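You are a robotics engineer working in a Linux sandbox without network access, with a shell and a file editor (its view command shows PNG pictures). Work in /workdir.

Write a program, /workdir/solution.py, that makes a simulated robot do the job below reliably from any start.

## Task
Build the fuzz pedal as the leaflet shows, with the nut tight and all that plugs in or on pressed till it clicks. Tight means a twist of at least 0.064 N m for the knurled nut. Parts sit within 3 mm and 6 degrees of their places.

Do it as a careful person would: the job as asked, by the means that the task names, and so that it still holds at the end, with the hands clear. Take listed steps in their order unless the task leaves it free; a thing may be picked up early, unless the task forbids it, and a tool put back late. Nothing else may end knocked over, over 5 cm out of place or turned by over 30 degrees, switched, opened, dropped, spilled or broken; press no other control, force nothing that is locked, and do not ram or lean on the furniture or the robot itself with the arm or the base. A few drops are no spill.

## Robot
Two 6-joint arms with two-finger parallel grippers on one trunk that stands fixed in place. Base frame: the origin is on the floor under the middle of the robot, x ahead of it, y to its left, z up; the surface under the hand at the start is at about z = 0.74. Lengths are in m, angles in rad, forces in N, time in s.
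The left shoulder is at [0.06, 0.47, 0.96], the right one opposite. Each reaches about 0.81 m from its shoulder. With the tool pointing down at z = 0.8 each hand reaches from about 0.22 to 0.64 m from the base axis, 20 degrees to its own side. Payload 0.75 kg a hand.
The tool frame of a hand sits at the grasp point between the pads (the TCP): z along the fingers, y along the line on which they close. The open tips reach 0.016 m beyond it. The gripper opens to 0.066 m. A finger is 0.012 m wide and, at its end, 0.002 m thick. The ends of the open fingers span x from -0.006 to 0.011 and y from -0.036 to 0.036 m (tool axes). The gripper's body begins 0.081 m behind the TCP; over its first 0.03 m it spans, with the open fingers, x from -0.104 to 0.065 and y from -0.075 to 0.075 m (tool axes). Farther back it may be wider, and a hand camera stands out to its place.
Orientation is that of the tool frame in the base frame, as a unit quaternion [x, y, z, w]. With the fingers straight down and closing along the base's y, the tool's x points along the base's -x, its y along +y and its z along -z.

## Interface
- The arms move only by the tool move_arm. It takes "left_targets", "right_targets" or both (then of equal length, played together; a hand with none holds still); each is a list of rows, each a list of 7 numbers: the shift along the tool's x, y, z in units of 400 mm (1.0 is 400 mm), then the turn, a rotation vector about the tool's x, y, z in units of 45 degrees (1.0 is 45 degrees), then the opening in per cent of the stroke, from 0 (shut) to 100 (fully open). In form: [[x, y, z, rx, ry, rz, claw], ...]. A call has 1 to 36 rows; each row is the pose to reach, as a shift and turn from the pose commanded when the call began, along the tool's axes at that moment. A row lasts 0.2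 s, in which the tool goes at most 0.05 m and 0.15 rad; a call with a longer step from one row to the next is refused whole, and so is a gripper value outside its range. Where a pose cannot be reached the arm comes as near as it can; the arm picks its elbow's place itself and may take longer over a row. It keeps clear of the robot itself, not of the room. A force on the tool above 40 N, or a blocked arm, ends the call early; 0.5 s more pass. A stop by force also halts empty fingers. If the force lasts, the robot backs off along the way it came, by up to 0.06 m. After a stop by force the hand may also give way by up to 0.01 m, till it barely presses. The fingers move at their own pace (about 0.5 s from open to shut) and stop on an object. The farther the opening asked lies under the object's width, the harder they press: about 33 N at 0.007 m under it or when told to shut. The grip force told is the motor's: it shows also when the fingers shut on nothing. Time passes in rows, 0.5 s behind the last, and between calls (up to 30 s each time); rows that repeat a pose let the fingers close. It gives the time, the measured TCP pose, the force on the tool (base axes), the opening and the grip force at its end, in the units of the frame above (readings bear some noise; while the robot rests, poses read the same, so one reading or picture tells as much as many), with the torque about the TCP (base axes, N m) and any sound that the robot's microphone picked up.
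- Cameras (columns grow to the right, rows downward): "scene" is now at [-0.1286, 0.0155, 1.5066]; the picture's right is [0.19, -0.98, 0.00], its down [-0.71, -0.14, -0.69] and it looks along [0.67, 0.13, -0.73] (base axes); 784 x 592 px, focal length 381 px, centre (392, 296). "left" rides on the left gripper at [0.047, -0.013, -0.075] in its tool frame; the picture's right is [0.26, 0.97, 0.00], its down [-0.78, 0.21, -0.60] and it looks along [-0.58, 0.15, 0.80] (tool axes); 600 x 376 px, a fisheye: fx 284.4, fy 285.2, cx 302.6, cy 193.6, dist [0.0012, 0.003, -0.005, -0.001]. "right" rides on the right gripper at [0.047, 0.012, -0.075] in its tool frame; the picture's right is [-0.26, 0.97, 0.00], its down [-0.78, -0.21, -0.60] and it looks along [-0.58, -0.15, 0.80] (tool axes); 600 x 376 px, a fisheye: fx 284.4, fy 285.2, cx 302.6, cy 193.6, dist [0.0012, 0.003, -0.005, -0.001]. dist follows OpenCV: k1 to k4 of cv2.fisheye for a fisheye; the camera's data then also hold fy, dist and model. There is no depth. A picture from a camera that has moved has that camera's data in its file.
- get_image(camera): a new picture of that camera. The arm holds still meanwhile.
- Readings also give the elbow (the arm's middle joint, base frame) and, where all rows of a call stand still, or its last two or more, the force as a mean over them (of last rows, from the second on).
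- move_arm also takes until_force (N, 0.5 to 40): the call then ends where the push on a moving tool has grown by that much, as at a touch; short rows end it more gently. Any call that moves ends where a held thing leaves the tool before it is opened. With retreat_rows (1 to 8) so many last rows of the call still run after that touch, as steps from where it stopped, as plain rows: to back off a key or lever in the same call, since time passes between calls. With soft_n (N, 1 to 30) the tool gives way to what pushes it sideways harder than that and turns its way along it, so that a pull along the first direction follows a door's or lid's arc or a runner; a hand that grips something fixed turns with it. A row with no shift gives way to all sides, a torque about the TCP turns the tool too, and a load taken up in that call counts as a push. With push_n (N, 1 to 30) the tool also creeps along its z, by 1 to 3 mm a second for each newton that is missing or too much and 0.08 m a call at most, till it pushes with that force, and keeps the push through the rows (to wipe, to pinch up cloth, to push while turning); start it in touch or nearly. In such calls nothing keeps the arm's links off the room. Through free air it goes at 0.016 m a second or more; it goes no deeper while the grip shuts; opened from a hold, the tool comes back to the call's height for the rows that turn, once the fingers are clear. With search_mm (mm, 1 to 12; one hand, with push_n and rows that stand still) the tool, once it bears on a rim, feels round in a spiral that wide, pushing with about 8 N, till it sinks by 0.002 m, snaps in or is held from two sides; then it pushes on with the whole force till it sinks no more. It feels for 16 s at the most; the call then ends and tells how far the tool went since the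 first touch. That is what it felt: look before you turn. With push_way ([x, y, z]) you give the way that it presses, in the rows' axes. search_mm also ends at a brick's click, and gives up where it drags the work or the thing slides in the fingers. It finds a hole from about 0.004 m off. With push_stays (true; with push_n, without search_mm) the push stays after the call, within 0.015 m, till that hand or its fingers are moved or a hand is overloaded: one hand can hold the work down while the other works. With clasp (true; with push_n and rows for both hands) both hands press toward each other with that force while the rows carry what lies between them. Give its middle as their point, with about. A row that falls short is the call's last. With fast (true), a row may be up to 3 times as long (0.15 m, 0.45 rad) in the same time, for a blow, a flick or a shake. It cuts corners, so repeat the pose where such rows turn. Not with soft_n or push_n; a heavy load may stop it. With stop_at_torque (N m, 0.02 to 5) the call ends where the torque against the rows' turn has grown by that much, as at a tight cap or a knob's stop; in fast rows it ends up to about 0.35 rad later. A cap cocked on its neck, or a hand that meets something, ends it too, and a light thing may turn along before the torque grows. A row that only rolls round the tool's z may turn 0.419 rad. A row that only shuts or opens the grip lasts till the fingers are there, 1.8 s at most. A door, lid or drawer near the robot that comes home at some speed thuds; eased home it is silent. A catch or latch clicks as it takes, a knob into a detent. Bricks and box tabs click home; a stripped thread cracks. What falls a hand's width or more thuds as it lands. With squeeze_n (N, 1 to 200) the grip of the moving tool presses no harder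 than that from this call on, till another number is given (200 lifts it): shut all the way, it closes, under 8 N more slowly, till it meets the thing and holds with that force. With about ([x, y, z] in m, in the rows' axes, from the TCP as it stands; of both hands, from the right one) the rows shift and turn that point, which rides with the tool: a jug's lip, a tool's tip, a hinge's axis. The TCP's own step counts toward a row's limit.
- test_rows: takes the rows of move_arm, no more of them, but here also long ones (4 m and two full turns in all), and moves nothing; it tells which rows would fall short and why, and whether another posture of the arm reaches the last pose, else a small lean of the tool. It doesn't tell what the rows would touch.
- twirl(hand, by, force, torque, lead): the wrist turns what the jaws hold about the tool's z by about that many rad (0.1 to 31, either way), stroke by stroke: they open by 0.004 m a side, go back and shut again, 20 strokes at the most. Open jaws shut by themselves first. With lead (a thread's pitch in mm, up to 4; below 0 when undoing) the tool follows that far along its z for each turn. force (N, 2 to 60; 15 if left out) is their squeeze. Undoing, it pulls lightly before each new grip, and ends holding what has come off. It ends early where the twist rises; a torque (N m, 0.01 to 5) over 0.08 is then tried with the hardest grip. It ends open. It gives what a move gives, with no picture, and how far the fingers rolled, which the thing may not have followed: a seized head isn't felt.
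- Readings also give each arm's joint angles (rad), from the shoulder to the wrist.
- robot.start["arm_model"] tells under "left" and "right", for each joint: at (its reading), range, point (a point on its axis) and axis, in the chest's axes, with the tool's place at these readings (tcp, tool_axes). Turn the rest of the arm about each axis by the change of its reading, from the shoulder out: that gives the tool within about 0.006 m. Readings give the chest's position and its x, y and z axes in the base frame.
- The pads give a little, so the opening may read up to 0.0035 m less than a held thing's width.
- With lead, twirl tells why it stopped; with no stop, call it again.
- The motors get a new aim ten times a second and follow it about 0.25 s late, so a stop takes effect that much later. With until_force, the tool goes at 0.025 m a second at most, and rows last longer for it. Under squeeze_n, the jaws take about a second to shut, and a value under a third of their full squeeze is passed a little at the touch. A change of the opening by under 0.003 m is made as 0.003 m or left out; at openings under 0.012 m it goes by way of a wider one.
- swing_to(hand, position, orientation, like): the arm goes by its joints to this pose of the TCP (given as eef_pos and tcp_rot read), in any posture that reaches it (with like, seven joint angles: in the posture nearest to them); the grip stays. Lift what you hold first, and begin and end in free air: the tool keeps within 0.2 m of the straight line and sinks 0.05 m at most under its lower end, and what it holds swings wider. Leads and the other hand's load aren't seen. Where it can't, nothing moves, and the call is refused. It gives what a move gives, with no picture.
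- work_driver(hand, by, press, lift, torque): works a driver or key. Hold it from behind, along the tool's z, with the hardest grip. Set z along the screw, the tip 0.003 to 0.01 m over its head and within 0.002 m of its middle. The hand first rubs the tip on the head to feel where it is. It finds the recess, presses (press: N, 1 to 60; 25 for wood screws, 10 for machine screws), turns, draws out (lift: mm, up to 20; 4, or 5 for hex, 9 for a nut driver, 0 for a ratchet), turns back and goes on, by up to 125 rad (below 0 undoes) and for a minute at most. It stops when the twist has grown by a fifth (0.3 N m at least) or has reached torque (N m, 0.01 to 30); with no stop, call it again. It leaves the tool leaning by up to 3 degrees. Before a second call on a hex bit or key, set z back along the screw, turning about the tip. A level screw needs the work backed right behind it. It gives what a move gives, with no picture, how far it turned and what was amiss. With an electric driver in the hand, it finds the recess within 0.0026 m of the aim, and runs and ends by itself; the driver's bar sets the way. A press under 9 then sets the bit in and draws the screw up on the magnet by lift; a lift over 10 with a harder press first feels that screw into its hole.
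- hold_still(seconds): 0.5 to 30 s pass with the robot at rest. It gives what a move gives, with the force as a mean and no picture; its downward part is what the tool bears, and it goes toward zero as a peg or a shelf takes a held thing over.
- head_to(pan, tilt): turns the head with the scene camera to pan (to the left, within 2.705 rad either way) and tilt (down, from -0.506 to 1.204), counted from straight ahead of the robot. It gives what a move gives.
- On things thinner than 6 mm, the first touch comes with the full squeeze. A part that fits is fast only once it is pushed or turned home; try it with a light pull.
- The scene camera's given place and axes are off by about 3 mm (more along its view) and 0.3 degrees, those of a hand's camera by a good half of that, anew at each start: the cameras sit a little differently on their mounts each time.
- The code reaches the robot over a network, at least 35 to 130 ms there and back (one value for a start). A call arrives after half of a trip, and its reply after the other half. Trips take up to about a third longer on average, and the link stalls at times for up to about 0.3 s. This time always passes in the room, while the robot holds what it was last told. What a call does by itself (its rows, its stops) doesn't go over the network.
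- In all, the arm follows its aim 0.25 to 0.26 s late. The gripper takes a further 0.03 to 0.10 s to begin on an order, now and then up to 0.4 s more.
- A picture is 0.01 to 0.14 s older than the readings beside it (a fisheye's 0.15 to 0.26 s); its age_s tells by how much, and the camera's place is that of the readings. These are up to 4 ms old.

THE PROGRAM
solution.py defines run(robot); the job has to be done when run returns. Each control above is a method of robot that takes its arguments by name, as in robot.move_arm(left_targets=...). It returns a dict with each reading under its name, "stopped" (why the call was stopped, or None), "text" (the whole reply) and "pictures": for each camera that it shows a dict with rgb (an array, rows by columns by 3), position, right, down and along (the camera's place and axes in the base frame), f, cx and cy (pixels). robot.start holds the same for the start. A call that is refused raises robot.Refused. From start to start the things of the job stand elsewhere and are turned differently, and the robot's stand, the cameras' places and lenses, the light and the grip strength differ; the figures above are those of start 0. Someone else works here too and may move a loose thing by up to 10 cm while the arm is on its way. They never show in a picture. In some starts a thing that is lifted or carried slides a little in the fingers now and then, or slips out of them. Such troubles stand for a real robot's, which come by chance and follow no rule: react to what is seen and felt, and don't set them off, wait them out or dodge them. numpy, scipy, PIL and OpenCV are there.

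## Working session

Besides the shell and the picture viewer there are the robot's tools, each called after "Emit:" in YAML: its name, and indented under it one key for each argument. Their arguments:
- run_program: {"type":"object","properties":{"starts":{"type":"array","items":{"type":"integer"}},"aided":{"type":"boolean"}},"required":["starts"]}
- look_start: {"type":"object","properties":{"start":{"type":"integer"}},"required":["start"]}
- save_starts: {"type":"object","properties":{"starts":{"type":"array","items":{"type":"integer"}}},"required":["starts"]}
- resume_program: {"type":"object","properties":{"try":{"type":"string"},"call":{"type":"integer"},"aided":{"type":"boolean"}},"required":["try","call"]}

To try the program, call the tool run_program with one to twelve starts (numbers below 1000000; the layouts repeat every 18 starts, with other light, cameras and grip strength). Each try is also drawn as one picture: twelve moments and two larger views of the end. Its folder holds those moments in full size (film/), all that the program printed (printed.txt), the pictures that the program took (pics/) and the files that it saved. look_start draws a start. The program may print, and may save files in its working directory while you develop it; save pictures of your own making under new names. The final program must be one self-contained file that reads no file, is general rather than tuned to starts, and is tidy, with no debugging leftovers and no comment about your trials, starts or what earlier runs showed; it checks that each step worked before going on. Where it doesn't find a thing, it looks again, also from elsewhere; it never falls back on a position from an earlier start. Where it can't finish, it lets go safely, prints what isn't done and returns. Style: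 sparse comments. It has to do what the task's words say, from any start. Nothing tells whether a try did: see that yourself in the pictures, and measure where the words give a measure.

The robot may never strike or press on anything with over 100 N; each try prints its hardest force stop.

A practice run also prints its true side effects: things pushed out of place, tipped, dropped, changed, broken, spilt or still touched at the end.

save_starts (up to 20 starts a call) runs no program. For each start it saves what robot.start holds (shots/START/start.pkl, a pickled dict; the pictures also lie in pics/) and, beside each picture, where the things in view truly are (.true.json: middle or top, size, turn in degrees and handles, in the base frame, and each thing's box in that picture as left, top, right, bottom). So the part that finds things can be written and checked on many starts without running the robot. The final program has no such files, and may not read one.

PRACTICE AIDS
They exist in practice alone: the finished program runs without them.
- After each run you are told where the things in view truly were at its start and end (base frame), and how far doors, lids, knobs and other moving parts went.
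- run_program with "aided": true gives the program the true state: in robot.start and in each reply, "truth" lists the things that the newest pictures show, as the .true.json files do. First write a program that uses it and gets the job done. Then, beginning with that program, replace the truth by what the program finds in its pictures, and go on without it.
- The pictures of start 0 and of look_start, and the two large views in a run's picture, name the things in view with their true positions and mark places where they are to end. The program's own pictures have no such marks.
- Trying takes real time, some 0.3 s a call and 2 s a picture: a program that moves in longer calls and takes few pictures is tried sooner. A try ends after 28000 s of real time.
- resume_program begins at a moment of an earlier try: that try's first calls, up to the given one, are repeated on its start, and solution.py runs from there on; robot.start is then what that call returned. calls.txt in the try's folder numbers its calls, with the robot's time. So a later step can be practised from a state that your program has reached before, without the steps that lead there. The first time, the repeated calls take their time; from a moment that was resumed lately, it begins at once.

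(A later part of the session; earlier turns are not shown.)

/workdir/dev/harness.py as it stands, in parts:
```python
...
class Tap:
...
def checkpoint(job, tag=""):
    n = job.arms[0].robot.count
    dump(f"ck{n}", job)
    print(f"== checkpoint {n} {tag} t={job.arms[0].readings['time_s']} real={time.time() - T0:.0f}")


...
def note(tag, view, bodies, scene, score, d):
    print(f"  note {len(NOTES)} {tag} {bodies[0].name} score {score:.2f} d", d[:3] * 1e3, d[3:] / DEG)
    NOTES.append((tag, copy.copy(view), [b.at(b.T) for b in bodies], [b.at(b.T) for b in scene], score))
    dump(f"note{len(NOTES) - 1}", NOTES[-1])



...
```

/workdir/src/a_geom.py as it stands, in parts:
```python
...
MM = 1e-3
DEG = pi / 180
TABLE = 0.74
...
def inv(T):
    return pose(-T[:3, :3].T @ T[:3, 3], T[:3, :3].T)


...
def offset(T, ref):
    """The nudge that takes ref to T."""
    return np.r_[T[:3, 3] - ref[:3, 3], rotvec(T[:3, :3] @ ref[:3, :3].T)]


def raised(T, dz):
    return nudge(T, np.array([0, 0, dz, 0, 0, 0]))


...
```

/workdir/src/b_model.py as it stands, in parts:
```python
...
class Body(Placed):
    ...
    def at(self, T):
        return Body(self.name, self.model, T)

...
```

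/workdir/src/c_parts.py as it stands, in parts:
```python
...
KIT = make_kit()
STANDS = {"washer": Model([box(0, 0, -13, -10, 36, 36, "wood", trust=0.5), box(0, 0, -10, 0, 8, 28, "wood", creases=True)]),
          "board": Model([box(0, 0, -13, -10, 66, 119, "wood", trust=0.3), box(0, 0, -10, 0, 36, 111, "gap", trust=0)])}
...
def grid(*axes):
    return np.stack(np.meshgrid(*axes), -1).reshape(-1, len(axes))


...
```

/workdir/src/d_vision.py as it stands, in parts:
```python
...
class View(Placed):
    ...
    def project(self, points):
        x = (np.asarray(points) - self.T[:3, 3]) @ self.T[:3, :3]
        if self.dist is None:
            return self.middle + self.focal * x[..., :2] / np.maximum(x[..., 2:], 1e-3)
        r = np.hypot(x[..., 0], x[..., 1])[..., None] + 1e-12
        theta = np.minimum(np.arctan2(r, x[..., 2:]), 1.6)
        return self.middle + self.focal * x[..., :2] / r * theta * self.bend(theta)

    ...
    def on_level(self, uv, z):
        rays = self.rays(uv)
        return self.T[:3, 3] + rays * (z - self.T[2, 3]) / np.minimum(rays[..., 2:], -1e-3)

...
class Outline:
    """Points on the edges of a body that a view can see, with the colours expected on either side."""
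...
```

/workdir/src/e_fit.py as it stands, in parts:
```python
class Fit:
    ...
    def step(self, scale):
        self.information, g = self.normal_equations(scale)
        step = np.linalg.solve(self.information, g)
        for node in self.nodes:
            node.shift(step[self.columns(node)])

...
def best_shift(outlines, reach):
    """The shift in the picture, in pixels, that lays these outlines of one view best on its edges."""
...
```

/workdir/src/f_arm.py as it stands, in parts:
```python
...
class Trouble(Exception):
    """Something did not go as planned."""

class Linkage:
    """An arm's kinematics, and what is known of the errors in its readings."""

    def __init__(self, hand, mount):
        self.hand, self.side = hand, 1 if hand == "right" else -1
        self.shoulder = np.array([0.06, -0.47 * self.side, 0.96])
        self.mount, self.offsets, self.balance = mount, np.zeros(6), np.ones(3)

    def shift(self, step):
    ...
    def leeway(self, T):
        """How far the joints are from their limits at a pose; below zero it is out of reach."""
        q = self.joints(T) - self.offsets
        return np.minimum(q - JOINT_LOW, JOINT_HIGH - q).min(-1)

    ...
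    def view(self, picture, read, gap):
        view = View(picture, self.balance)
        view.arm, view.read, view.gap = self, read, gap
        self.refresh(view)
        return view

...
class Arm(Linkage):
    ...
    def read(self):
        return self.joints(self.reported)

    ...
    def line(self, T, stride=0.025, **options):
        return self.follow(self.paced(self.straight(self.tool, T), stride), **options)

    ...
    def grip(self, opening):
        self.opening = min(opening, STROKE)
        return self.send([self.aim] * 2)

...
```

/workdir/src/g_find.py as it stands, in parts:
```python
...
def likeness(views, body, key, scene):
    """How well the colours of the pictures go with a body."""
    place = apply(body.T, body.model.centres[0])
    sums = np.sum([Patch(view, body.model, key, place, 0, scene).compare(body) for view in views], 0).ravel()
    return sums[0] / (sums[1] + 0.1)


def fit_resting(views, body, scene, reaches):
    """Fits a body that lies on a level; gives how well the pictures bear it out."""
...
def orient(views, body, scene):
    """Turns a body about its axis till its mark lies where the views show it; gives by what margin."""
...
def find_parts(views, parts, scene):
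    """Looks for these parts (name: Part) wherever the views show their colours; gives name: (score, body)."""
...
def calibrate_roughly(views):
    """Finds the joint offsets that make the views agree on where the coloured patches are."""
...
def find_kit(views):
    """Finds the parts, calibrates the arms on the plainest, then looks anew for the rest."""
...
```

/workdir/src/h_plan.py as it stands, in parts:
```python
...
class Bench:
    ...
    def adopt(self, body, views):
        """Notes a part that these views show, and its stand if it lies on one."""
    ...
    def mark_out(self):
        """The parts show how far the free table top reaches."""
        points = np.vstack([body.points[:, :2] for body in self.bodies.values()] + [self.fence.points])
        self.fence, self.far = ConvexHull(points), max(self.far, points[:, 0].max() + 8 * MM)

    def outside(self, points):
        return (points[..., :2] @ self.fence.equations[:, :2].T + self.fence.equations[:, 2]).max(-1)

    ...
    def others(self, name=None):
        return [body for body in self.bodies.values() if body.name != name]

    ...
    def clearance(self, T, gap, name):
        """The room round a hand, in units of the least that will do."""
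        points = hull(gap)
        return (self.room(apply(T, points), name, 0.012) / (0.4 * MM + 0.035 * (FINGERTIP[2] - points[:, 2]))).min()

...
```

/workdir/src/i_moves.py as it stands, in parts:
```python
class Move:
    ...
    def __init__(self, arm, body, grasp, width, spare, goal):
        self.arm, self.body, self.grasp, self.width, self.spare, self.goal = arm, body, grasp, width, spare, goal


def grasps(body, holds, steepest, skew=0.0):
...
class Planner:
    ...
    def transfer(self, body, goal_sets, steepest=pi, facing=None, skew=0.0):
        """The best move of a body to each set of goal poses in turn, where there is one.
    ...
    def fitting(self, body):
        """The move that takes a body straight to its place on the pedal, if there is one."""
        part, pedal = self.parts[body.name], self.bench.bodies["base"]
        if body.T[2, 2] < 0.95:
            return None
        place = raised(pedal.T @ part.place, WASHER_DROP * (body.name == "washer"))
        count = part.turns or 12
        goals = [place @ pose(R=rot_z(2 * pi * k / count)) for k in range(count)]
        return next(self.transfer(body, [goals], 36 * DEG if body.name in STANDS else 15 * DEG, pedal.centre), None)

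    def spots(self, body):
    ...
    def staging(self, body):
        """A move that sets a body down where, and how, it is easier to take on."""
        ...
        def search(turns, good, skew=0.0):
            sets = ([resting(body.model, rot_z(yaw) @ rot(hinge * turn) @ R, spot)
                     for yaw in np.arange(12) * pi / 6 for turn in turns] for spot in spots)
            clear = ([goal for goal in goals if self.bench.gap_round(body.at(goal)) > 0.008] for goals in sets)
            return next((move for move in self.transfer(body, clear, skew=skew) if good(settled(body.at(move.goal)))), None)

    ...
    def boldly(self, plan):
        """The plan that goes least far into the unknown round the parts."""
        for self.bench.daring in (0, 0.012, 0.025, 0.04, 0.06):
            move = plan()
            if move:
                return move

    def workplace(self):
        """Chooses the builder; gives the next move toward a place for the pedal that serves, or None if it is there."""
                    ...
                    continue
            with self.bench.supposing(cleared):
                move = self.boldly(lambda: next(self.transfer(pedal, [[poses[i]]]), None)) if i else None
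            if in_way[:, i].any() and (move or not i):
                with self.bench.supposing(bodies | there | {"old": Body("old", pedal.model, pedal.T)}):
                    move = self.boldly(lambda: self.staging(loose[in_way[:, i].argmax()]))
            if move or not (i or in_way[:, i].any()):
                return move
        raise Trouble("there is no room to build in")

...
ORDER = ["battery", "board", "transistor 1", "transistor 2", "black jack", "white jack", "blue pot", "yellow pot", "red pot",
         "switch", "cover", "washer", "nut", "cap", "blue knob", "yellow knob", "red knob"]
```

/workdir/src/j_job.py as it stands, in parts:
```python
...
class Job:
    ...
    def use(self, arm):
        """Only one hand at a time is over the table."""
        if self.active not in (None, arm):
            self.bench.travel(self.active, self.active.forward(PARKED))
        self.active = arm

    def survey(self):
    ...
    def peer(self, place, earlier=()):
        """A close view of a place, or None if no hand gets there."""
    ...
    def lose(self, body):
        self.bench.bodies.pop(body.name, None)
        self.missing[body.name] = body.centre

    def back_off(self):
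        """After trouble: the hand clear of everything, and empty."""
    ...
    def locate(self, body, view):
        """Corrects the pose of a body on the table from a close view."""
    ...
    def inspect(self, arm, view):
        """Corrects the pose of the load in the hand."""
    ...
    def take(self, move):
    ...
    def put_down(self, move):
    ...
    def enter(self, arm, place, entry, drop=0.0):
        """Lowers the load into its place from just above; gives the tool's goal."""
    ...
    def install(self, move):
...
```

```bash
cd /workdir && cat src/j_job.py; cat dev/x8.py dev/harness.py dev/build.sh
```

```text
# ---------------------------------------------------------------- the job

SURVEY = np.array([[0.68, -0.24, 2.46, -0.05, 1.03, -0.6], [0.18, 0.27, 1.83, -0.13, 1.07, -1.58],
                   [0.39, 0.67, 1.13, -0.19, 1.12, -2.69], [0.76, 0.27, 1.83, -0.13, 1.05, -1.79],
                   [0.97, 0.37, 1.74, 0.02, 0.98, -0.61], [0.9, 0.56, 1.41, -0.3, 1.11, -0.14],
                   [0.74, 0.71, 1.24, -0.06, 0.97, -0.02], [0.77, 0.7, 1.22, 0.3, 1.29, 0.74],
                   [0.59, 0.92, 0.73, -0.02, 1.43, 0.07], [0.31, 0.47, 1.51, 0.04, 1.28, 0.03],
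                   [0.56, 0.39, 1.63, 0.13, 1.09, 1.56], [0.65, 0.17, 1.98, 0.02, 0.88, 2.73],
                   [0.17, 0.55, 1.34, 0.03, 0.96, 2.77]])
PARKED = np.array([-0.15, 0.0, 2.0, 0.0, 1.14, 0.0])


class Job:
    def __init__(self, robot):
        readings = dict(robot.start)
        self.arms = [Arm(robot, hand, readings) for hand in HANDS]
        self.bench, self.active, self.missing = Bench(), None, {}
        self.planner = Planner(self.bench, self.arms)

    def use(self, arm):
        """Only one hand at a time is over the table."""
        if self.active not in (None, arm):
            self.bench.travel(self.active, self.active.forward(PARKED))
        self.active = arm

    def survey(self):
        for arm in self.arms:
            self.bench.travel(arm, arm.forward(PARKED))
        views = []
        for arm in self.arms:
            self.use(arm)
            own = []
            for q in SURVEY:
                self.bench.travel(arm, arm.forward(q))
                own.append(arm.look())
            arm.balance = balance_colours(own)
            arm.refresh(own[0])
            arm.mount = fit_mount(own)
            views += [arm.view(view.picture, view.read, view.gap) for view in own]
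        calibrate_roughly(views)
        found = find_parts(views, KIT, [])
        calibrate_finely(views, [body for score, body in found.values() if score > 0.4])
        self.bench.bodies = {name: body for name, (_, body) in found.items()}
        for name, model in STANDS.items():
            self.bench.bodies[f"{name} stand"] = Body(f"{name} stand", model, self.bench.bodies[name].T)
        self.bench.mark_out()
        self.views = views
        print({n: round(s, 2) for n, (s, b) in found.items()})

    def peer(self, place, earlier=()):
        """A close view of a place, or None if no hand gets there."""
        arm, T = self.planner.viewpoint(place, earlier, self.active)
        if arm:
            self.use(arm)
            arm.opening = STROKE
            self.bench.travel(arm, T)
            return arm.look()

    def search(self, name):
        """Looks for a part in widening rings round where it was last known to be."""
        last, views = self.missing[name] * [1, 1, 0] + [0, 0, TABLE], []
        rings = [last + rot_z(a * DEG)[:, 0] * r for r, step in ((0.07, 120), (0.16, 60)) for a in range(0, 360, step)]
        for place in [last, last] + [place for place in rings if self.bench.outside(place) < 0.04]:
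            views += filter(None, [self.peer(place, views)])
            score, body = find_parts(views, {name: self.planner.parts[name]}, self.bench.others()).get(name, (0, None))
            if body: note("search", views[-1], [body], self.bench.others(), score, np.r_[body.centre - last, 0, 0, 0])
            if len(views) > 1 and score > max(0.5 - 0.03 * len(views), 0.3):
                self.bench.bodies[name] = body
                del self.missing[name]
                return
        raise Trouble(f"the {name} cannot be found")

    def lose(self, body):
        self.bench.bodies.pop(body.name, None)
        self.missing[body.name] = body.centre

    def back_off(self):
        """After trouble: the hand clear of everything, and empty."""
        arm = self.active
        if arm.load and abs(arm.gap - self.move.width) < 3 * MM:
            arm.line(raised(arm.tool, 0.02), learn=False)
            self.move.goal = self.move.body.T
            self.put_down(self.move)
        elif arm.load:
            self.lose(arm.load.at(arm.tool @ arm.load.T))
            arm.load = None
        else:
            arm.line(raised(arm.tool, 0.03), learn=False)

    def locate(self, body, view):
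        """Corrects the pose of a body on the table from a close view."""
        part, scene = self.planner.parts[body.name], self.bench.others(body.name)
        level = body.points[:, 2].min()
        trial, centre = body.at(body.T), body.centre
        shift = best_shift([Outline(view, trial, scene)], 14)
        trial.shift(np.r_[view.on_level(view.project(centre) + shift, centre[2]) - centre, 0, 0, 0])
        score = (fit_resting([view], trial, scene, (4, 2.5, 1.5)) + likeness([view], trial, part.key, scene)) / 2
        note("locate", view, [trial], scene, score, offset(trial.T, body.T))
        if score < 0.3:
            self.lose(body)
            raise Trouble(f"the {body.name} is not where it was")
        body.T = trial.T

    def inspect(self, arm, view):
        """Corrects the pose of the load in the hand."""
        load, part = arm.load, self.planner.parts[arm.load.name]
        tool = view.T @ inv(arm.mount)
        scene = self.bench.others(load.name)
        results = []
        for slide, turn in [(0, 0)] + list(itertools.product((0, 3, -3, 6, -6, 9, -9), (0, 12, -12)))[1:]:
            trial = load.at(tool @ pose(FINGERTIP + [slide * MM, 0, 0], rot_y(turn * DEG)) @ pose(-FINGERTIP) @ load.T)
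            fit = Fit(scene).free(trial, [2, 0.3, 1.5], [1.5, 5, 3], axes=tool[:3, :3]).see([view], [trial]).solve((6, 4, 2.5, 1.5))
            results.append(((fit.support() + likeness([view], trial, part.key, scene)) / 2, trial))
            if results[0][0] > 0.42:
                break
        score, trial = max(results, key=lambda result: result[0])
        note(f"inspect {len(results)}", view, [trial], scene, score, offset(inv(tool) @ trial.T, load.T))
        load.T = inv(tool) @ trial.T
        return score

    def take(self, move):
        arm, body, self.move = move.arm, move.body, move
        self.use(arm)
        arm.opening = move.width + move.spare
        self.bench.travel(arm, raised(body.T @ move.grasp, HOVER))
        self.locate(body, arm.look())
        T = body.T @ move.grasp
        arm.line(raised(T, 0.018))
        tips = apply(T, hull(move.width))[:, 2].min() - TABLE
        arm.line(raised(T, -1.5 * MM * (tips < 1.2 * MM)), learn=False)
        print("take", body.name, "miss", arm.miss(T) * 1e3)
        arm.grip(0)
        print("gap", arm.gap, move.width, arm.reading("grip_force"), "miss", arm.miss(T) * 1e3)
        held = inv(arm.tool) @ body.T
        held[1, 3] = inv(move.grasp)[1, 3]
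        arm.load = body.at(pose(held[:3, 3], inv(move.grasp)[:3, :3]))
        del self.bench.bodies[body.name]
        arm.line(raised(arm.tool, 0.02))
        self.inspect(arm, arm.look())

    def let_go(self, move):
        arm = move.arm
        body = arm.load.at(arm.tool @ arm.load.T)
        arm.grip(move.width + LET_GO)
        arm.load = None
        return body

    def put_down(self, move):
        arm = move.arm
        T = move.goal @ inv(arm.load.T)
        self.bench.travel(arm, raised(T, 0.012))
        self.inspect(arm, arm.look())
        T = move.goal @ inv(arm.load.T)
        arm.line(raised(T, -1.5 * MM), stride=0.006, learn=False)
        print("put", arm.miss(T) * 1e3, arm.reading("ft_force"))
        body = self.let_go(move)
        self.bench.bodies[body.name] = settled(body)
        arm.line(raised(arm.tool, 0.02))

    def sight(self, arm, place):
        """Fits the pedal and the load in one view; gives the tool's goal."""
        view, pedal = arm.look(), self.bench.bodies["base"]
        tool = view.T @ inv(arm.mount)
        load, scene = arm.load.at(tool @ arm.load.T), self.bench.others("base")
        before = pedal.T
        flat = pose([*pedal.T[:2, 3], TABLE], rot_z(heading(pedal.T[:, 0])))
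        fit = Fit(scene).see([view], [pedal, load]).free(pedal, [3, 3, 1], [0.5, 0.5, 2], mean=flat)
        fit.free(load, [1.5, 0.3, 0.7], [1, 3, 2], axes=tool[:3, :3]).solve((6, 4, 2.5, 1.5))
        note("sight", view, [load, pedal], scene, fit.support(load), offset(inv(tool) @ load.T, arm.load.T))
        print("     pedal", round(fit.support(pedal), 2), offset(pedal.T, before) * np.repeat([1e3, 1 / DEG], 3),
              "load on pedal", offset(inv(pedal.T) @ load.T, place) * np.repeat([1e3, 1 / DEG], 3))
        arm.load.T = inv(tool) @ load.T
        return pedal.T @ place @ inv(arm.load.T)

    def enter(self, arm, place, entry, drop=0.0):
        """Lowers the load into its place from just above; gives the tool's goal."""
        T = self.sight(arm, place)
        arm.line(raised(T, entry + 0.003), stride=0.003)
        a = arm.miss(T)
        arm.settle(raised(T, entry + 0.003), 0.7 * MM, 4)
        b = arm.miss(T)
        arm.line(raised(T, drop - 0.001), stride=0.002, learn=False)
        print("ENTER", -a * 1e3, -b * 1e3, -arm.miss(T) * 1e3, arm.reading("ft_force"))
        return T

    def install(self, move):
        arm, name = move.arm, move.body.name
        part, place = KIT[name], inv(self.bench.bodies["base"].T) @ move.goal
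        self.bench.travel(arm, raised(move.goal @ inv(arm.load.T), part.entry + 0.016))
        arm.line(raised(self.sight(arm, place), part.entry + 0.008), stride=0.005)
        arm.clicked = False
        for attempt in range(4):
            T = self.enter(arm, place, part.entry)
            if name in ("washer", "nut"):
                break
            for force in (8, 14, 20, 26):
                if arm.clicked or -arm.miss(T)[2] > part.entry + 0.5 * MM and force > 8:
                    break
                arm.press(force)
                print("PRESS", force, -arm.miss(T) * 1e3, arm.reading("ft_force"))
            if arm.clicked or name == "cover" and -arm.miss(T)[2] < 2.5 * MM:
                break
            self.sight(arm, place)
            arm.line(raised(T, part.entry + 0.008), stride=0.004, learn=False)
        else:
            raise Trouble(f"the {name} does not go in")
        arm.press(1)
        self.sight(arm, place)
        if name == "nut":
            self.screw(arm, T)
        self.let_go(move)
        arm.line(raised(arm.tool, 0.03), learn=False)
        self.planner.add(name)

    def screw(self, arm, T):
        for i in range(3):
            reply = arm.call("twirl", hand=arm.hand, by=25, force=15, torque=0.1, lead=1.0)
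            print("TWIRL", -arm.miss(T) * 1e3, arm.reading("ft_force"), arm.reading("moment"))
            arm.aim, arm.aim_known, arm.opening = arm.read, False, arm.gap
            note("twirled", arm.look(), [self.bench.bodies["base"]], [], 0, np.zeros(6))

    def fit(self, name):
        for _ in range(10):
            try:
                for lost in list(self.missing):
                    self.search(lost)
                body = self.bench.bodies[name]
                move = self.planner.fitting(body)
                if move:
                    self.take(move)
                    return self.install(move)
                move = self.planner.staging(body)
                if not move:
                    raise RuntimeError("no plan")
                self.take(move)
                self.put_down(move)
            except Trouble as trouble:
                print("TROUBLE", trouble)
                self.back_off()
        raise Trouble(f"the {name} is not fitted")


HOVER = 0.04
def run(robot):
    job=Job(Tap(robot)); job.survey(); job.views=None; P=job.planner
    checkpoint(job,'survey')
    m=P.workplace(list(STANDS))
    if m: job.take(m); job.put_down(m)
    for name in ORDER:
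        print('=====',name)
        job.fit(name)
        checkpoint(job,name)
    job.use(None)


# ================= development harness =================
import pickle, os, time, io
np.set_printoptions(precision=2, suppress=True, linewidth=200)
BORING = ("left_", "right_", "chest", "head", "time_s", "left joints", "right joints")


class Tap:
    def __init__(self, robot):
        self.__dict__.update(robot=robot, start=robot.start, count=0, Refused=robot.Refused, quiet=False)

    def __getattr__(self, name):
        def call(**kw):
            self.count += 1
            r = getattr(self.robot, name)(**kw)
            extra = [l for l in r["text"].split("\n") if l and not l.startswith(BORING)] if name != "get_image" else []
            if extra:
                print(f"   [{self.count} {name}]", " | ".join(extra))
            return r
        return call


class Pk(pickle.Pickler):
    def persistent_id(self, o):
        if isinstance(o, Tap): return ("robot",)
        if isinstance(o, type) and globals().get(o.__name__) is o and o.__module__ == __name__: return ("class", o.__name__)
        if isinstance(o, Model):
            for k, p in KIT.items():
                if p.model is o: return ("kit", k)
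            for k, m in FINGERS.items():
                if m is o: return ("finger", k)
        if isinstance(o, np.ndarray) and o.ndim == 3 and o.dtype == np.uint8:
            if id(o) not in SAVED:
                SAVED[id(o)] = o, f"{HERE}/im{len(SAVED):04d}.png"
                cv2.imwrite(SAVED[id(o)][1], o[:, :, ::-1])
            return ("im", SAVED[id(o)][1])
        return None

    def reducer_override(self, o):
        if isinstance(o, View):
            return object.__new__, (View,), {k: v for k, v in o.__dict__.items() if k not in ("look", "clear")}
        if type(o).__module__ == __name__ and not isinstance(o, (type, Exception)) and hasattr(o, "__dict__"):
            return object.__new__, (type(o),), o.__dict__
        return NotImplemented


SAVED, HERE, LOADED = {}, os.getcwd(), {}


def dump(name, o):
    with open(name + ".pkl", "wb") as f:
        Pk(f).dump(o)


def load(path, robot=None):
    class Un(pickle.Unpickler):
        def persistent_load(self, k):
            if k[0] == "robot": return robot
            if k[0] == "class": return globals()[k[1]]
            if k[0] == "kit": return KIT[k[1]].model
            if k[0] == "finger": return FINGERS[k[1]]
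            f = k[1] if os.path.exists(k[1]) else os.path.join(os.path.dirname(path), os.path.basename(k[1]))
            if f not in LOADED:
                LOADED[f] = np.ascontiguousarray(cv2.imread(f)[:, :, ::-1]); SAVED[id(LOADED[f])] = LOADED[f], f
            return LOADED[f]
    return Un(open(path, "rb")).load()


def checkpoint(job, tag=""):
    n = job.arms[0].robot.count
    dump(f"ck{n}", job)
    print(f"== checkpoint {n} {tag} t={job.arms[0].readings['time_s']} real={time.time() - T0:.0f}")


def resume(robot, path):
    tap = Tap(robot)
    tap.count = int(path.split("ck")[-1][:-4])
    return load(path, tap)


T0 = time.time()
NOTES = []


def note(tag, view, bodies, scene, score, d):
    print(f"  note {len(NOTES)} {tag} {bodies[0].name} score {score:.2f} d", d[:3] * 1e3, d[3:] / DEG)
    NOTES.append((tag, copy.copy(view), [b.at(b.T) for b in bodies], [b.at(b.T) for b in scene], score))
    dump(f"note{len(NOTES) - 1}", NOTES[-1])



LOG, plain_send = [], Arm.send


def logged_send(self, aims, **options):
    text = plain_send(self, aims, **options)
    LOG.append((self.hand, self.aim_known and not options, self.aim, self.read, self.reading("ft_force"), self.reading("moment"), self.lean.copy()))
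    pickle.dump(LOG, open("log.pkl", "wb"))
    return text


Arm.send = logged_send


def start0(robot):
    job = resume(robot, '/workdir/runs/010_start0/ck59.pkl'); B = job.bench; job.missing = {}
    for b in B.bodies.values(): b.traced = None
    for name, model in STANDS.items(): B.bodies[f"{name} stand"] = Body(f"{name} stand", model, B.bodies[name].T)
    job.planner = Planner(B, job.arms); B.bodies['base'].T[2, 3] = TABLE
    return job
#!/bin/bash
cd /workdir; cat src/*.py > solution.py; [ -n "$1" ] && cat dev/harness.py "$1" >> solution.py; python3 -m py_compile solution.py && wc -l solution.py
```

```bash
cd /workdir && ls runs | tail -30 | tr '\n' ' '; grep -E "=====|ENTER|PRESS|heard|TROUBLE" runs/020*/printed.txt | cut -c1-170 | head -60; cat dev/tplan.py; cat dev/par.sh
```

```text
010_start0 011_start0 012_start0 013_start0 014_start0 015_start0 016_start0 017_start0 018_start0 019_start0 020_start0 021_start14 022_start198 022_start199 022_start200 022_start201 022_start202 022_start203 022_start204 022_start205 022_start206 023_start207 023_start208 023_start209 023_start210 023_start211 023_start212 023_start213 023_start214 023_start215 PRESS 10 [0.13 0.22 0.48] [ 0.4 -3.1 10.6]
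PRESS 15 [0.14 0.24 0.38] [ 1.1 -1.8 14.9]
   [111 move_arm] heard: snap
PRESS 20 [ 0.03  0.04 -0.62] [ 2.7 -5.2 19.7]
PRESS 25 [ 0.1   0.14 -0.68] [-0.4 -1.5 24. ]
PRESS 30 [ 0.12 -0.08 -1.36] [ 2.1 -3.7 30.1]
PRESS 10 [ 0.38 -0.58  1.91] [ 2.4 -0.9 13.6]
PRESS 15 [ 0.26 -0.52  1.82] [ 3.4 -3.3 16.8]
   [135 move_arm] heard: snap
PRESS 20 [-0.16 -0.83  0.74] [ 2.9 -3.6 17.7]
PRESS 25 [-0.19 -0.88  0.65] [ 3.8 -3.  25.7]
PRESS 30 [ 0.05 -0.74 -1.22] [ 6.1 -5.4 26.9]
PRESS 10 [ 1.02 -0.01  2.33] [ 1.2 -1.3 14.1]
   [183 move_arm] heard: snap
PRESS 15 [0.9  0.17 1.44] [ 2.5 -2.8 17.5]
PRESS 20 [0.91 0.12 1.36] [ 0.6  0.3 22.7]
PRESS 25 [ 1.   -0.    1.26] [ 2.7 -2.2 31.4]
PRESS 30 [ 1.   -0.    1.26] [ 1.5 -2.5 33.2]
exec(open('/workdir/dev/L2.py').read())
def layout(n):
    B=Bench(); TT,O=pickle.load(open('/workdir/cache/benches.pkl','rb'))[n]
    for k,T in TT.items(): B.bodies[k]=Body(k,KIT[k].model if k in KIT else STANDS[k.split()[0]],T)
    B.mark_out(); A=[Linkage(h,NOM[h]) for h in HANDS]
    for a in A: a.offsets=O[a.hand]
    return B,Planner(B,A)
def desc(m):
    a,b=m.body.T@m.grasp,m.goal@m.grasp; t=lambda T:angle_between(T[:3,2],-UP)/DEG
    return f"{m.arm.hand[0]}{t(a):.0f}>{t(b):.0f}"+(f"~{m.spare*1e3:.0f}" if m.spare<.01 else '')
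def why(P,b):
    o=grasps(b,P.parts[b.name].holds,pi); tools=np.array([t for t,_,_ in o]); r=[]
    for a in P.arms:
        e=ease(a,tools); ok=np.nonzero(e>-np.inf)[0]; tk=[i for i in ok if P.taking(b,tools[i],o[i][1])[0]]
        r.append(f"{a.hand[0]} reach {len(ok)} take {len(tk)} tilts {sorted({round(angle_between(-tools[i][:3,2],b.T[:3,2])/DEG) for i in tk})}")
    return f"FAIL{b.centre[:2]} up {b.T[2,2]:.1f} gap {P.bench.gap_round(b)*1e3:.0f} far {P.bench.far:.2f} {r} spots {len(P.spots(b))}"
if __name__=='__main__':
  for n in map(int,sys.argv[1:]):
    B,P=layout(n); out=[]; t0=time.time(); moves=0
    try:
        for i in range(6):
            m=P.workplace()
            if not m: break
            out.append(m.body.name+' '+desc(m)); B.bodies[m.body.name]=settled(m.body.at(m.goal)); moves+=1
    except Trouble as e: print(n,e,time.time()-t0,out); continue
    t1=time.time()
    for k in ORDER:
        if k in B.bodies:
            o=[]
            for i in range(5):
                b=B.bodies[k]; m=P.boldly(lambda: P.fitting(b) or P.staging(b)); moves+=1
                if not m: o.append(why(P,b)); break
                o.append(desc(m)+(f'!{B.daring*1e3:.0f}' if B.daring else ''))
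                if np.linalg.norm(m.goal[:3,3]-apply(B.bodies['base'].T,KIT[k].place[:3,3]))<.004: break
                B.bodies[k]=settled(b.at(m.goal))
            else: o.append('FAIL loop')
            if 'FAIL' in o[-1] or '!' in o[0] or os.environ.get('ALL'): out.append('\n'+f'{n}    '+k+' '+','.join(o))
        P.add(k)
    print(n,P.builder.hand,B.bodies['base'].T[:2,3],'moves',moves,f'{t1-t0:.0f}s {time.time()-t1:.0f}s',*out,flush=True)
#!/bin/bash
export OMP_NUM_THREADS=1; cd /workdir
python3 $1 0 2 4 6 8 10 12 14 16 > /tmp/pa 2>&1 & python3 $1 1 3 5 7 9 11 13 15 17 > /tmp/pb 2>&1; wait; cat /tmp/pa /tmp/pb | sort -s -n
```

```bash
cd /workdir && python3 - <<'EOF'
import re
s=open('src/j_job.py').read()
a=s.index("        calibrate_roughly(views)\n"); b=s.index("    def peer(")
s=s[:a]+'''        found = find_kit(views)
        print({n: round(s, 2) for n, (s, b) in found.items()})
        for name in KIT:
            score, body = found.get(name, (0, None))
            if score > 0.45:
                self.bench.bodies[name] = body
            else:
                self.missing[name] = body.centre if body else np.array([0.42, 0, TABLE])
        for body in self.bench.others():
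            self.bench.adopt(body, views)
        self.bench.mark_out()

'''+s[b:]
a=s.index("    def search("); b=s.index("    def lose(")
s=s[:a]+'''    def search(self, name):
        """Looks for a part where it was last known to be, then ever farther off."""
        last, views = self.missing[name] * [1, 1, 0] + [0, 0, TABLE], []
        places = grid(np.arange(0.24, 0.62, 0.09), np.arange(-0.36, 0.37, 0.09), [TABLE])
        places = sorted(places[self.bench.outside(places) < 0.06], key=lambda place: np.linalg.norm(place - last))
        scene = [body for body in self.bench.others() if body.name != f"{name} stand"]
        for place in [last, last] + places:
            views += filter(None, [self.peer(place, views)])
            score, body = find_parts(views[-6:], {name: self.planner.parts[name]}, scene).get(name, (0, None))
            if body: note("search", views[-1], [body], self.bench.others(), score, np.r_[body.centre - last, 0, 0, 0])
            if len(views) > 1 and score > max(0.52 - 0.025 * len(views), 0.3):
                self.bench.adopt(body, views)
                del self.missing[name]
                return
        raise Stuck(f"the {name} cannot be found")

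'''+s[b:]
a=s.index("    def locate("); b=s.index("    def inspect(")
s=s[:a]+'''    def locate(self, body, view):
        """Corrects the pose of a body on the table from a close view."""
        part, scene = self.planner.parts[body.name], self.bench.others(body.name)
        trial, centre = body.at(body.T), body.centre
        shift = best_shift([Outline(view, trial, scene)], 14)
        trial.shift(np.r_[view.on_level(view.project(centre) + shift, centre[2]) - centre, 0, 0, 0])
        support = fit_resting([view], trial, scene, (4, 2.5, 1.5))
        score = max(support, (support + likeness([view], trial, part.key, scene)) / 2)
        if body.name.endswith("knob") and body.T[2, 2] > 0.9:
            orient([view], trial, scene)
        note("locate", view, [trial], scene, score, offset(trial.T, body.T))
        if score < 0.3:
            self.lose(body)
            raise Trouble(f"the {body.name} is not where it was")
        body.T = trial.T

'''+s[b:]
s=s.replace('''        T = body.T @ move.grasp
        arm.line(raised(T, 0.018))
''','''        T = body.T @ move.grasp
        if arm.leeway(T) < -0.03 or self.bench.clearance(T, arm.opening, body.name) < 0.3:
            raise Trouble(f"the {body.name} needs another grasp")
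        arm.line(raised(T, 0.018))
''')
s=s.replace('''        held = inv(arm.tool) @ body.T
''','''        if not 0.6 * move.width < arm.gap < move.width + 3 * MM:
            arm.grip(move.width + move.spare)
            self.lose(body)
            raise Trouble(f"the {body.name} is not in the fingers")
        held, move.width = inv(arm.tool) @ body.T, arm.gap + 1 * MM
''')
a=s.index("    def fit(self, name):")
s=s[:a]+'''    def persist(self, what, step):
        """Repeats a step till it says that it is done, and recovers from trouble in between."""
        for _ in range(12):
            try:
                for lost in list(self.missing):
                    self.search(lost)
                if step():
                    return
            except Trouble as trouble:
                print(f"{what}: {trouble}")
                self.back_off()
        raise Stuck(f"{what} keeps failing")

    def arrange(self):
        move = self.planner.workplace()
        if move:
            self.take(move)
            self.put_down(move)
        return not move or move.body.name == "base"

    def fit(self, name):
        body = self.bench.bodies[name]
        move = self.planner.boldly(lambda: self.planner.fitting(body) or self.planner.staging(body))
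        if not move:
            raise Stuck(f"no hand can take the {name}")
        self.take(move)
        if move.fits:
            self.install(move)
        else:
            self.put_down(move)
        return move.fits


HOVER = 0.04
'''
s=s.replace("T = self.enter(arm, place, part.entry)","T = self.enter(arm, place, part.entry)")
open('src/j_job.py','w').write(s)
s=open('src/f_arm.py').read()
s=s.replace('''class Linkage:''','''class Stuck(Exception):
    """The job cannot go on."""


class Linkage:''',1)
open('src/f_arm.py','w').write(s)
s=open('src/i_moves.py').read()
s=s.replace("self.spare, self.goal = arm, body, grasp, width, spare, goal\n","self.spare, self.goal = arm, body, grasp, width, spare, goal\n        self.fits = False\n")
s=s.replace('''        return next(self.transfer(body, [goals], 36 * DEG if body.name in STANDS else 15 * DEG, pedal.centre), None)
''','''        for move in self.transfer(body, [goals], 36 * DEG if body.name in STANDS else 15 * DEG, pedal.centre):
            move.fits = True
            return move
''')
s=s.replace('raise Trouble("there is no room to build in")','raise Stuck("there is no room to build in")')
open('src/i_moves.py','w').write(s)
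EOF
cat > dev/x8.py <<'EOF'
def run(robot):
    job=Job(Tap(robot)); job.survey()
    checkpoint(job,'survey')
    go(job, ORDER, True)


def go(job, names, arrange=False):
    try:
        if arrange:
            job.persist("placing the base", job.arrange); checkpoint(job,'arranged')
        for name in names:
            print('=====',name)
            job.persist(f"fitting the {name}", lambda: job.fit(name))
            checkpoint(job,name)
    except Stuck as e:
        print("STUCK", e)
    job.use(None)
EOF
dev/build.sh dev/x8.py
```

```text
1923 solution.py
```

Emit:
run_program:
  starts: [14]

```text
start 14: the program ran to its end; ended at 384 s after 232 calls; force stops 0; side effects: fz base is still touched; picture: runs/024_start14/film.png
truly, at the start (base frame, m): pedal base middle [0.448, -0.029, 0.75], turned -95.0 degrees; pedal cover middle [0.45, -0.141, 0.755], turned -92.0 degrees; switch washer middle [0.509, -0.262, 0.754], turned -95.0 degrees; circuit board middle [0.476, 0.102, 0.756], turned -90.0 degrees; pedal battery middle [0.286, 0.044, 0.748], turned -92.0 degrees; transistor middle [0.531, 0.194, 0.745], turned 131.0 degrees; transistor middle [0.61, 0.267, 0.745], turned 57.0 degrees; white jack socket middle [0.515, 0.037, 0.747], turned -37.0 degrees; black jack socket middle [0.577, -0.106, 0.747], turned -117.0 degrees; red potentiometer middle [0.33, 0.216, 0.748], turned -110.0 degrees; yellow potentiometer middle [0.349, 0.061, 0.748], turned 174.0 degrees; blue potentiometer middle [0.38, 0.16, 0.748], turned -167.0 degrees; foot switch middle [0.337, -0.152, 0.748], turned -78.0 degrees; knurled nut middle [0.341, -0.257, 0.744], turned 126.0 degrees; red knob middle [0.453, -0.27, 0.748], turned -64.0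 degrees; yellow knob middle [0.356, -0.205, 0.748], turned -82.0 degrees
truly, at the end (base frame, m): pedal base middle [0.374, -0.568, 0.922], turned 171.0 degrees; pedal cover middle [0.45, -0.141, 0.755], turned -92.0 degrees; switch washer middle [0.509, -0.262, 0.754], turned -95.0 degrees; circuit board middle [0.478, 0.102, 0.756], turned -90.0 degrees; pedal battery middle [0.382, -0.514, 0.929], turned 172.0 degrees; transistor middle [0.531, 0.194, 0.745], turned 131.0 degrees; white jack socket middle [0.515, 0.037, 0.747], turned -37.0 degrees; black jack socket middle [0.577, -0.106, 0.747], turned -117.0 degrees; red potentiometer middle [0.33, 0.216, 0.748], turned -110.0 degrees; yellow potentiometer middle [0.349, 0.061, 0.748], turned 174.0 degrees; blue potentiometer middle [0.38, 0.16, 0.748], turned -167.0 degrees; foot switch middle [0.337, -0.152, 0.748], turned -78.0 degrees; knurled nut middle [0.341, -0.257, 0.744], turned 126.0 degrees; red knob middle [0.453, -0.27, 0.748], turned -64.0 degrees; yellow knob middle [0.356, -0.205, 0.748], turned -82.0 degrees; blue knob middle [0.594, 0.069, 0.748], turned 138.0 degrees
0.61 12.12] [-0.31  1.64  7.49] [-1.02  1.97 -3.94] [-1.   1.7  0.9]
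PRESS 8 [-1.61  3.64 -8.83] [-0.8  1.4  9.8]
PRESS 14 [-1.52  3.52 -8.93] [-0.6  2.4 19.3]
PRESS 20 [-1.53  3.59 -9.04] [-1.   3.2 23.8]
PRESS 26 [-1.58  3.47 -9.07] [ 0.6  0.7 30.2]
  note 27 sight board score 0.60 d [-0.02  0.02  0.01] [-0.18 -0.07  0.03]
     pedal 0.1 [ 0.07 -0.02 -0.03 -0.4  -1.32  0.36] load on pedal [ 3.51  1.5  -8.63  2.03 -0.5  -0.02]
  note 28 sight board score 0.65 d [ 0.01 -0.01 -0.  ] [ 0.07  0.01 -0.04]
     pedal 0.01 [-1.27 -0.03  0.08  0.41  1.31 -0.25] load on pedal [-0.64 -0.96 15.72  0.01  0.42 -0.07]
ENTER [-0.09 -1.21  8.42] [0.05 0.04 9.13] [-0.05  2.5  -3.95] [-4.4  7.3  1. ]
PRESS 8 [-1.03  3.64 -8.73] [ 1.1 -1.3 10.6]
PRESS 14 [-1.03  3.64 -8.73] [-1.2  3.4 17. ]
PRESS 20 [-1.05  3.52 -8.83] [ 0.6  0.  24.3]
PRESS 26 [-1.    3.47 -8.97] [ 1.7 -1.8 30.1]
  note 29 sight board score 0.61 d [-0.01 -0.    0.01] [-0.15  0.03  0.04]
     pedal 0.08 [-0.25 -0.36 -0.46 -0.68 -0.86  0.42] load on pedal [ 3.86  0.63 -8.23  1.31 -0.9   0.03]
  note 30 sight board score 0.64 d [ 0.01 -0.   -0.02] [ 0.26  0.02 -0.03]
     pedal 0.02 [-0.32  0.43  0.46  0.67  0.88  0.06] load on pedal [ 0.5  -0.21 18.16 -0.18 -0.02 -0.33]
ENTER [-0.01 -1.61  9.95] [-0.19  0.4   5.94] [-0.73  1.53 -3.27] [ 1.5 -1.8  0.6]
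PRESS 8 [-1.73  4.17 -8.71] [1.6 0.4 9.7]
PRESS 14 [-1.73  4.17 -8.71] [ 0.9 -1.  17.1]
PRESS 20 [-1.64  4.13 -8.81] [ 2.2 -0.6 23.1]
PRESS 26 [-1.64  4.03 -8.81] [ 2.5 -3.2 30.2]
  note 31 sight board score 0.62 d [-0.04 -0.02  0.06] [-0.4  -0.07 -0.03]
     pedal 0.09 [-0.02 -0.26 -0.47 -1.02 -0.25  0.94] load on pedal [ 4.43  1.5  -8.24  0.93 -1.56 -0.54]
  note 32 sight board score 0.64 d [ 0.03  0.03 -0.03] [0.29 0.06 0.03]
     pedal 0.02 [-1.91  0.49  0.44  1.03  0.24 -0.17] load on pedal [-0.51 -1.18 17.04 -0.04  0.11 -0.75]
ENTER [-1.32  2.14  6.74] [-1.13  0.82  8.83] [-1.31  0.63 -0.75] [ 0.5 -1.4  1.3]
PRESS 8 [-4.17  5.21 -8.46] [ 2.6 -3.7  6.2]
PRESS 14 [-4.31  5.21 -8.49] [ 0.4  1.4 14.5]
PRESS 20 [-4.26  5.1  -8.62] [ 1.2  0.6 20.6]
PRESS 26 [-4.28  5.04 -8.63] [ 2.5 -3.4 27.3]
  note 33 sight board score 0.61 d [ 0.    0.02 -0.07] [0.06 0.03 0.05]
     pedal 0.1 [ 0.81  0.58 -0.19 -0.45 -0.13  1.57] load on pedal [ 4.99  4.81 -8.28  0.86 -1.07 -0.82]
fitting the board: the board does not go in
  note 34 inspect 1 board score 0.59 d [ 0.01 -0.04  0.05] [ 0.15 -0.01 -0.02]
put [-0.78  0.36 -0.12] [-6.2  4.6  2.4]
STUCK no hand can take the board
```

```bash
cd /workdir; cut -c1-200 runs/024*/printed.txt | head -90
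```

```text
{'cover': np.float64(0.61), 'board': np.float64(0.61), 'base': np.float64(0.57), 'battery': np.float64(0.55), 'cap': np.float64(0.61), 'red knob': np.float64(0.75), 'red pot': np.float64(0.68), 'blue 
== checkpoint 59 survey t=94.4 real=71
  note 0 locate base score 0.69 d [-1.5   1.08  0.66] [ 0.02 -0.13  0.13]
take base miss [ 0.34  0.43 -0.3 ]
gap 0.0353 0.0358 33.0 miss [ 0.14  0.43 -0.2 ]
  note 1 inspect 1 base score 0.60 d [-0.59 -0.08  0.  ] [-0.43  0.02  0.35]
  note 2 inspect 1 base score 0.54 d [0.01 0.01 0.  ] [ 0.01 -0.06 -0.03]
put [-0.01 -1.27 -0.7 ] [-3.5 -3.4  1. ]
== checkpoint 72 arranged t=149.4 real=85
===== battery
  note 3 locate battery score 0.60 d [-0.9   0.94  0.23] [ 0.23 -0.3   0.08]
take battery miss [ 1.61 -1.43  0.38]
gap 0.0249 0.026000000000000002 33.0 miss [ 0.79 -2.74  0.43]
  note 4 inspect 1 battery score 0.44 d [-1.55 -0.31 -0.24] [-0.2  -0.21 -0.26]
  note 5 sight battery score 0.60 d [ 0.38  0.18 -0.52] [0.07 0.45 0.58]
     pedal 0.73 [-0.49 -0.22 -0.93  0.1   0.39 -0.01] load on pedal [ 0.16 -1.13 20.99 -0.68 -0.55 -0.11]
  note 6 sight battery score 0.57 d [ 0.01  0.07 -0.05] [ 0.13 -0.03 -0.1 ]
     pedal 0.76 [-0.19 -0.06  1.1  -0.04  0.02 -0.07] load on pedal [ 0.69 -0.41 11.63  0.33  0.01 -0.12]
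ENTER [ 0.32 -0.55  4.96] [-0.47 -0.09  7.26] [0.34 0.43 0.17] [-0.4 -2.2  2.3]
PRESS 8 [ 0.23  0.53 -0.13] [ 3.2  3.  11.9]
   [90 move_arm] heard: snap
PRESS 14 [ 0.09  0.35 -0.94] [ 1.   0.2 15.5]
  note 7 sight battery score 0.55 d [-0.03 -0.1   0.15] [ 0.38  0.18 -0.05]
     pedal 0.76 [ 0.05  0.15 -0.07 -0.04  0.    0.  ] load on pedal [-0.03  0.04 -0.71  0.16 -0.31  0.15]
== checkpoint 94 battery t=181.3 real=96
===== board
  note 8 locate board score 0.64 d [-0.66 -0.1   0.44] [0.06 0.21 0.  ]
take board miss [ 0.8  -1.6   1.91]
gap 0.051 0.052000000000000005 32.8 miss [ 1.24 -2.53  3.17]
  note 9 inspect 1 board score 0.62 d [ 0.3   0.09 -0.53] [-1.18  0.25  0.15]
  note 10 sight board score 0.65 d [-0.01  0.01 -0.01] [-0.1  -0.02 -0.02]
     pedal 0.02 [-1.9   1.7  -0.2  -0.02 -0.4   0.03] load on pedal [ 4.26  2.17 10.55  1.33 -1.52 -0.03]
  note 11 sight board score 0.63 d [-0.01 -0.03  0.01] [-0.12  0.05 -0.02]
     pedal 0.04 [-0.14  0.35  0.09 -0.01 -0.01  0.14] load on pedal [-1.35 -2.53 19.75 -0.61  0.59 -0.25]
ENTER [-0.21 -0.22  6.9 ] [-0.48 -1.42  9.65] [ 0.97 -3.91  2.78] [ 0.5 -1.3  0.5]
PRESS 8 [-1.17  0.61 -6.52] [-3.5  5.7  5.7]
PRESS 14 [-1.23  0.47 -6.66] [ 0.   0.  18.5]
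PRESS 20 [-1.18  0.43 -6.8 ] [ 3.3 -2.1 22.6]
PRESS 26 [-1.22  0.42 -6.93] [ 1.2  0.1 31.5]
  note 12 sight board score 0.63 d [ 0.01  0.02 -0.03] [ 0.17 -0.05 -0.01]
     pedal 0.07 [-0.74  0.64 -2.79  1.15 -0.35  0.43] load on pedal [ 0.1   0.36 -4.    0.94  1.22  0.13]
  note 13 sight board score 0.63 d [-0.   -0.01  0.02] [-0.05  0.03  0.02]
     pedal 0.01 [ 0.55 -1.53  2.87 -1.15  0.34 -0.4 ] load on pedal [-2.15 -1.19 20.88 -0.6   0.49 -0.27]
ENTER [-1.23  0.66  7.73] [ 0.25 -0.01  9.62] [ 1.39 -1.67 -1.19] [-2.4  5.1  1. ]
PRESS 8 [-0.29  0.44 -6.58] [ 2.4 -3.6 10.1]
PRESS 14 [-0.3   0.31 -6.59] [ 1.4 -2.3 17.6]
PRESS 20 [-0.36  0.27 -6.73] [ 1.5 -2.4 23.5]
PRESS 26 [-0.46  0.3  -6.82] [-0.1  1.8 28.7]
  note 14 sight board score 0.64 d [ 0.01  0.01 -0.02] [ 0.09 -0.03  0.  ]
     pedal 0.07 [-0.22  0.46 -1.58  1.04  0.2  -0.38] load on pedal [-0.13  0.19 -5.27  0.5   0.85  0.83]
  note 15 sight board score 0.65 d [-0.01  0.    0.02] [-0.11  0.03 -0.  ]
     pedal 0.04 [-0.08  0.7   1.49 -1.04 -0.18  0.21] load on pedal [-2.62 -0.73 18.47 -0.17  0.16  0.39]
ENTER [ 0.07 -2.32 10.24] [-2.5   1.41  5.81] [ 0.97  0.3  -3.84] [-2.1  2.8  1.9]
PRESS 8 [ 0.88  0.2  -6.41] [-0.5  1.8 10.6]
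PRESS 14 [ 0.94  0.08 -6.55] [-3.8  5.  18.9]
PRESS 20 [ 0.91 -0.   -6.57] [-3.2  7.5 23.6]
PRESS 26 [ 0.94  0.03 -6.63] [-1.6  2.  30.5]
  note 16 sight board score 0.63 d [ 0.01 -0.01 -0.02] [ 0.15 -0.03  0.  ]
     pedal 0.07 [-1.19  0.14 -2.45  0.98 -0.77 -0.13] load on pedal [ 0.05 -2.35 -3.97  1.46  0.84  0.39]
  note 17 sight board score 0.64 d [-0.01  0.01  0.03] [-0.1  -0.01 -0.01]
     pedal 0.05 [-1.99  0.47  2.36 -0.99  0.91 -0.38] load on pedal [-2.01 -3.73 14.3  -0.14  0.08  0.63]
ENTER [ 0.6  -1.71  8.89] [-0.13  0.38  9.61] [ 0.48  1.48 -5.53] [-4.5  7.2  0.7]
PRESS 8 [ 0.77  0.7  -6.71] [ 1.9 -2.6 13.1]
PRESS 14 [ 0.76  0.57 -6.81] [-1.8  1.6 20.1]
PRESS 20 [ 0.86  0.57 -6.81] [ 1.1 -0.5 27.1]
PRESS 26 [ 0.81  0.45 -6.95] [ 0.   0.9 33.4]
  note 18 sight board score 0.64 d [ 0.01 -0.01 -0.  ] [-0.01  0.01 -0.01]
     pedal 0.06 [-1.09  0.36 -2.82  0.39 -0.33 -0.04] load on pedal [ 0.19 -2.03 -4.03  0.79  0.48  0.3 ]
fitting the board: the board does not go in
  note 19 inspect 1 board score 0.63 d [-0.02 -0.01  0.02] [ 0.06 -0.03  0.05]
put [-1.25  0.36  0.12] [-5.4  4.   3.1]
  note 20 locate board score 0.25 d [-0.72 -4.48  0.87] [-0.87 -0.39  0.23]
fitting the board: the board is not where it was
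  note 21 search board score 0.48 d [-0.19  0.42  9.12] [0. 0. 0.]
  note 22 search board score 0.55 d [ 0.06 -0.29  8.8 ] [0. 0. 0.]
  note 23 locate board score 0.58 d [-0.07  0.52 -0.04] [-0.22 -0.03  0.03]
take board miss [ 0.49 -0.8   0.65]
gap 0.051 0.052000000000000005 33.1 miss [ 0.31 -1.17  1.72]
  note 24 inspect 1 board score 0.57 d [-0.4   0.07  0.04] [-0.3   0.13 -0.02]
  note 25 sight board score 0.64 d [-0.01  0.01 -0.  ] [-0.08  0.01 -0.03]
     pedal 0.02 [-0.25  0.33  2.92 -0.37  0.2   0.09] load on pedal [-0.98  1.69 15.74 -0.1  -0.2  -0.16]
  note 26 sight board score 0.65 d [0.   0.01 0.01] [ 0.07 -0.   -0.  ]
     pedal 0.08 [-1.18  1.44 -0.06 -0.   -0.01  0.31] load on pedal [-1.04 -1.9  14.49 -0.08 -0.17 -0.26]
ENTER [ 1.9  -0.61 12.12] [-0.31  1.64  7.49] [-1.02  1.97 -3.94] [-1.   1.7  0.9]
PRESS 8 [-1.61  3.64 -8.83] [-0.8  1.4  9.8]
PRESS 14 [-1.52  3.52 -8.93] [-0.6  2.4 19.3]
PRESS 20 [-1.53  3.59 -9.04] [-1.   3.2 23.8]
PRESS 26 [-1.58  3.47 -9.07] [ 0.6  0.7 30.2]
  note 27 sight board score 0.60 d [-0.02  0.02  0.01] [-0.18 -0.07  0.03]
     pedal 0.1 [ 0.07 -0.02 -0.03 -0.4  -1.32  0.36] load on pedal [ 3.51  1.5  -8.63  2.03 -0.5  -0.02]
```

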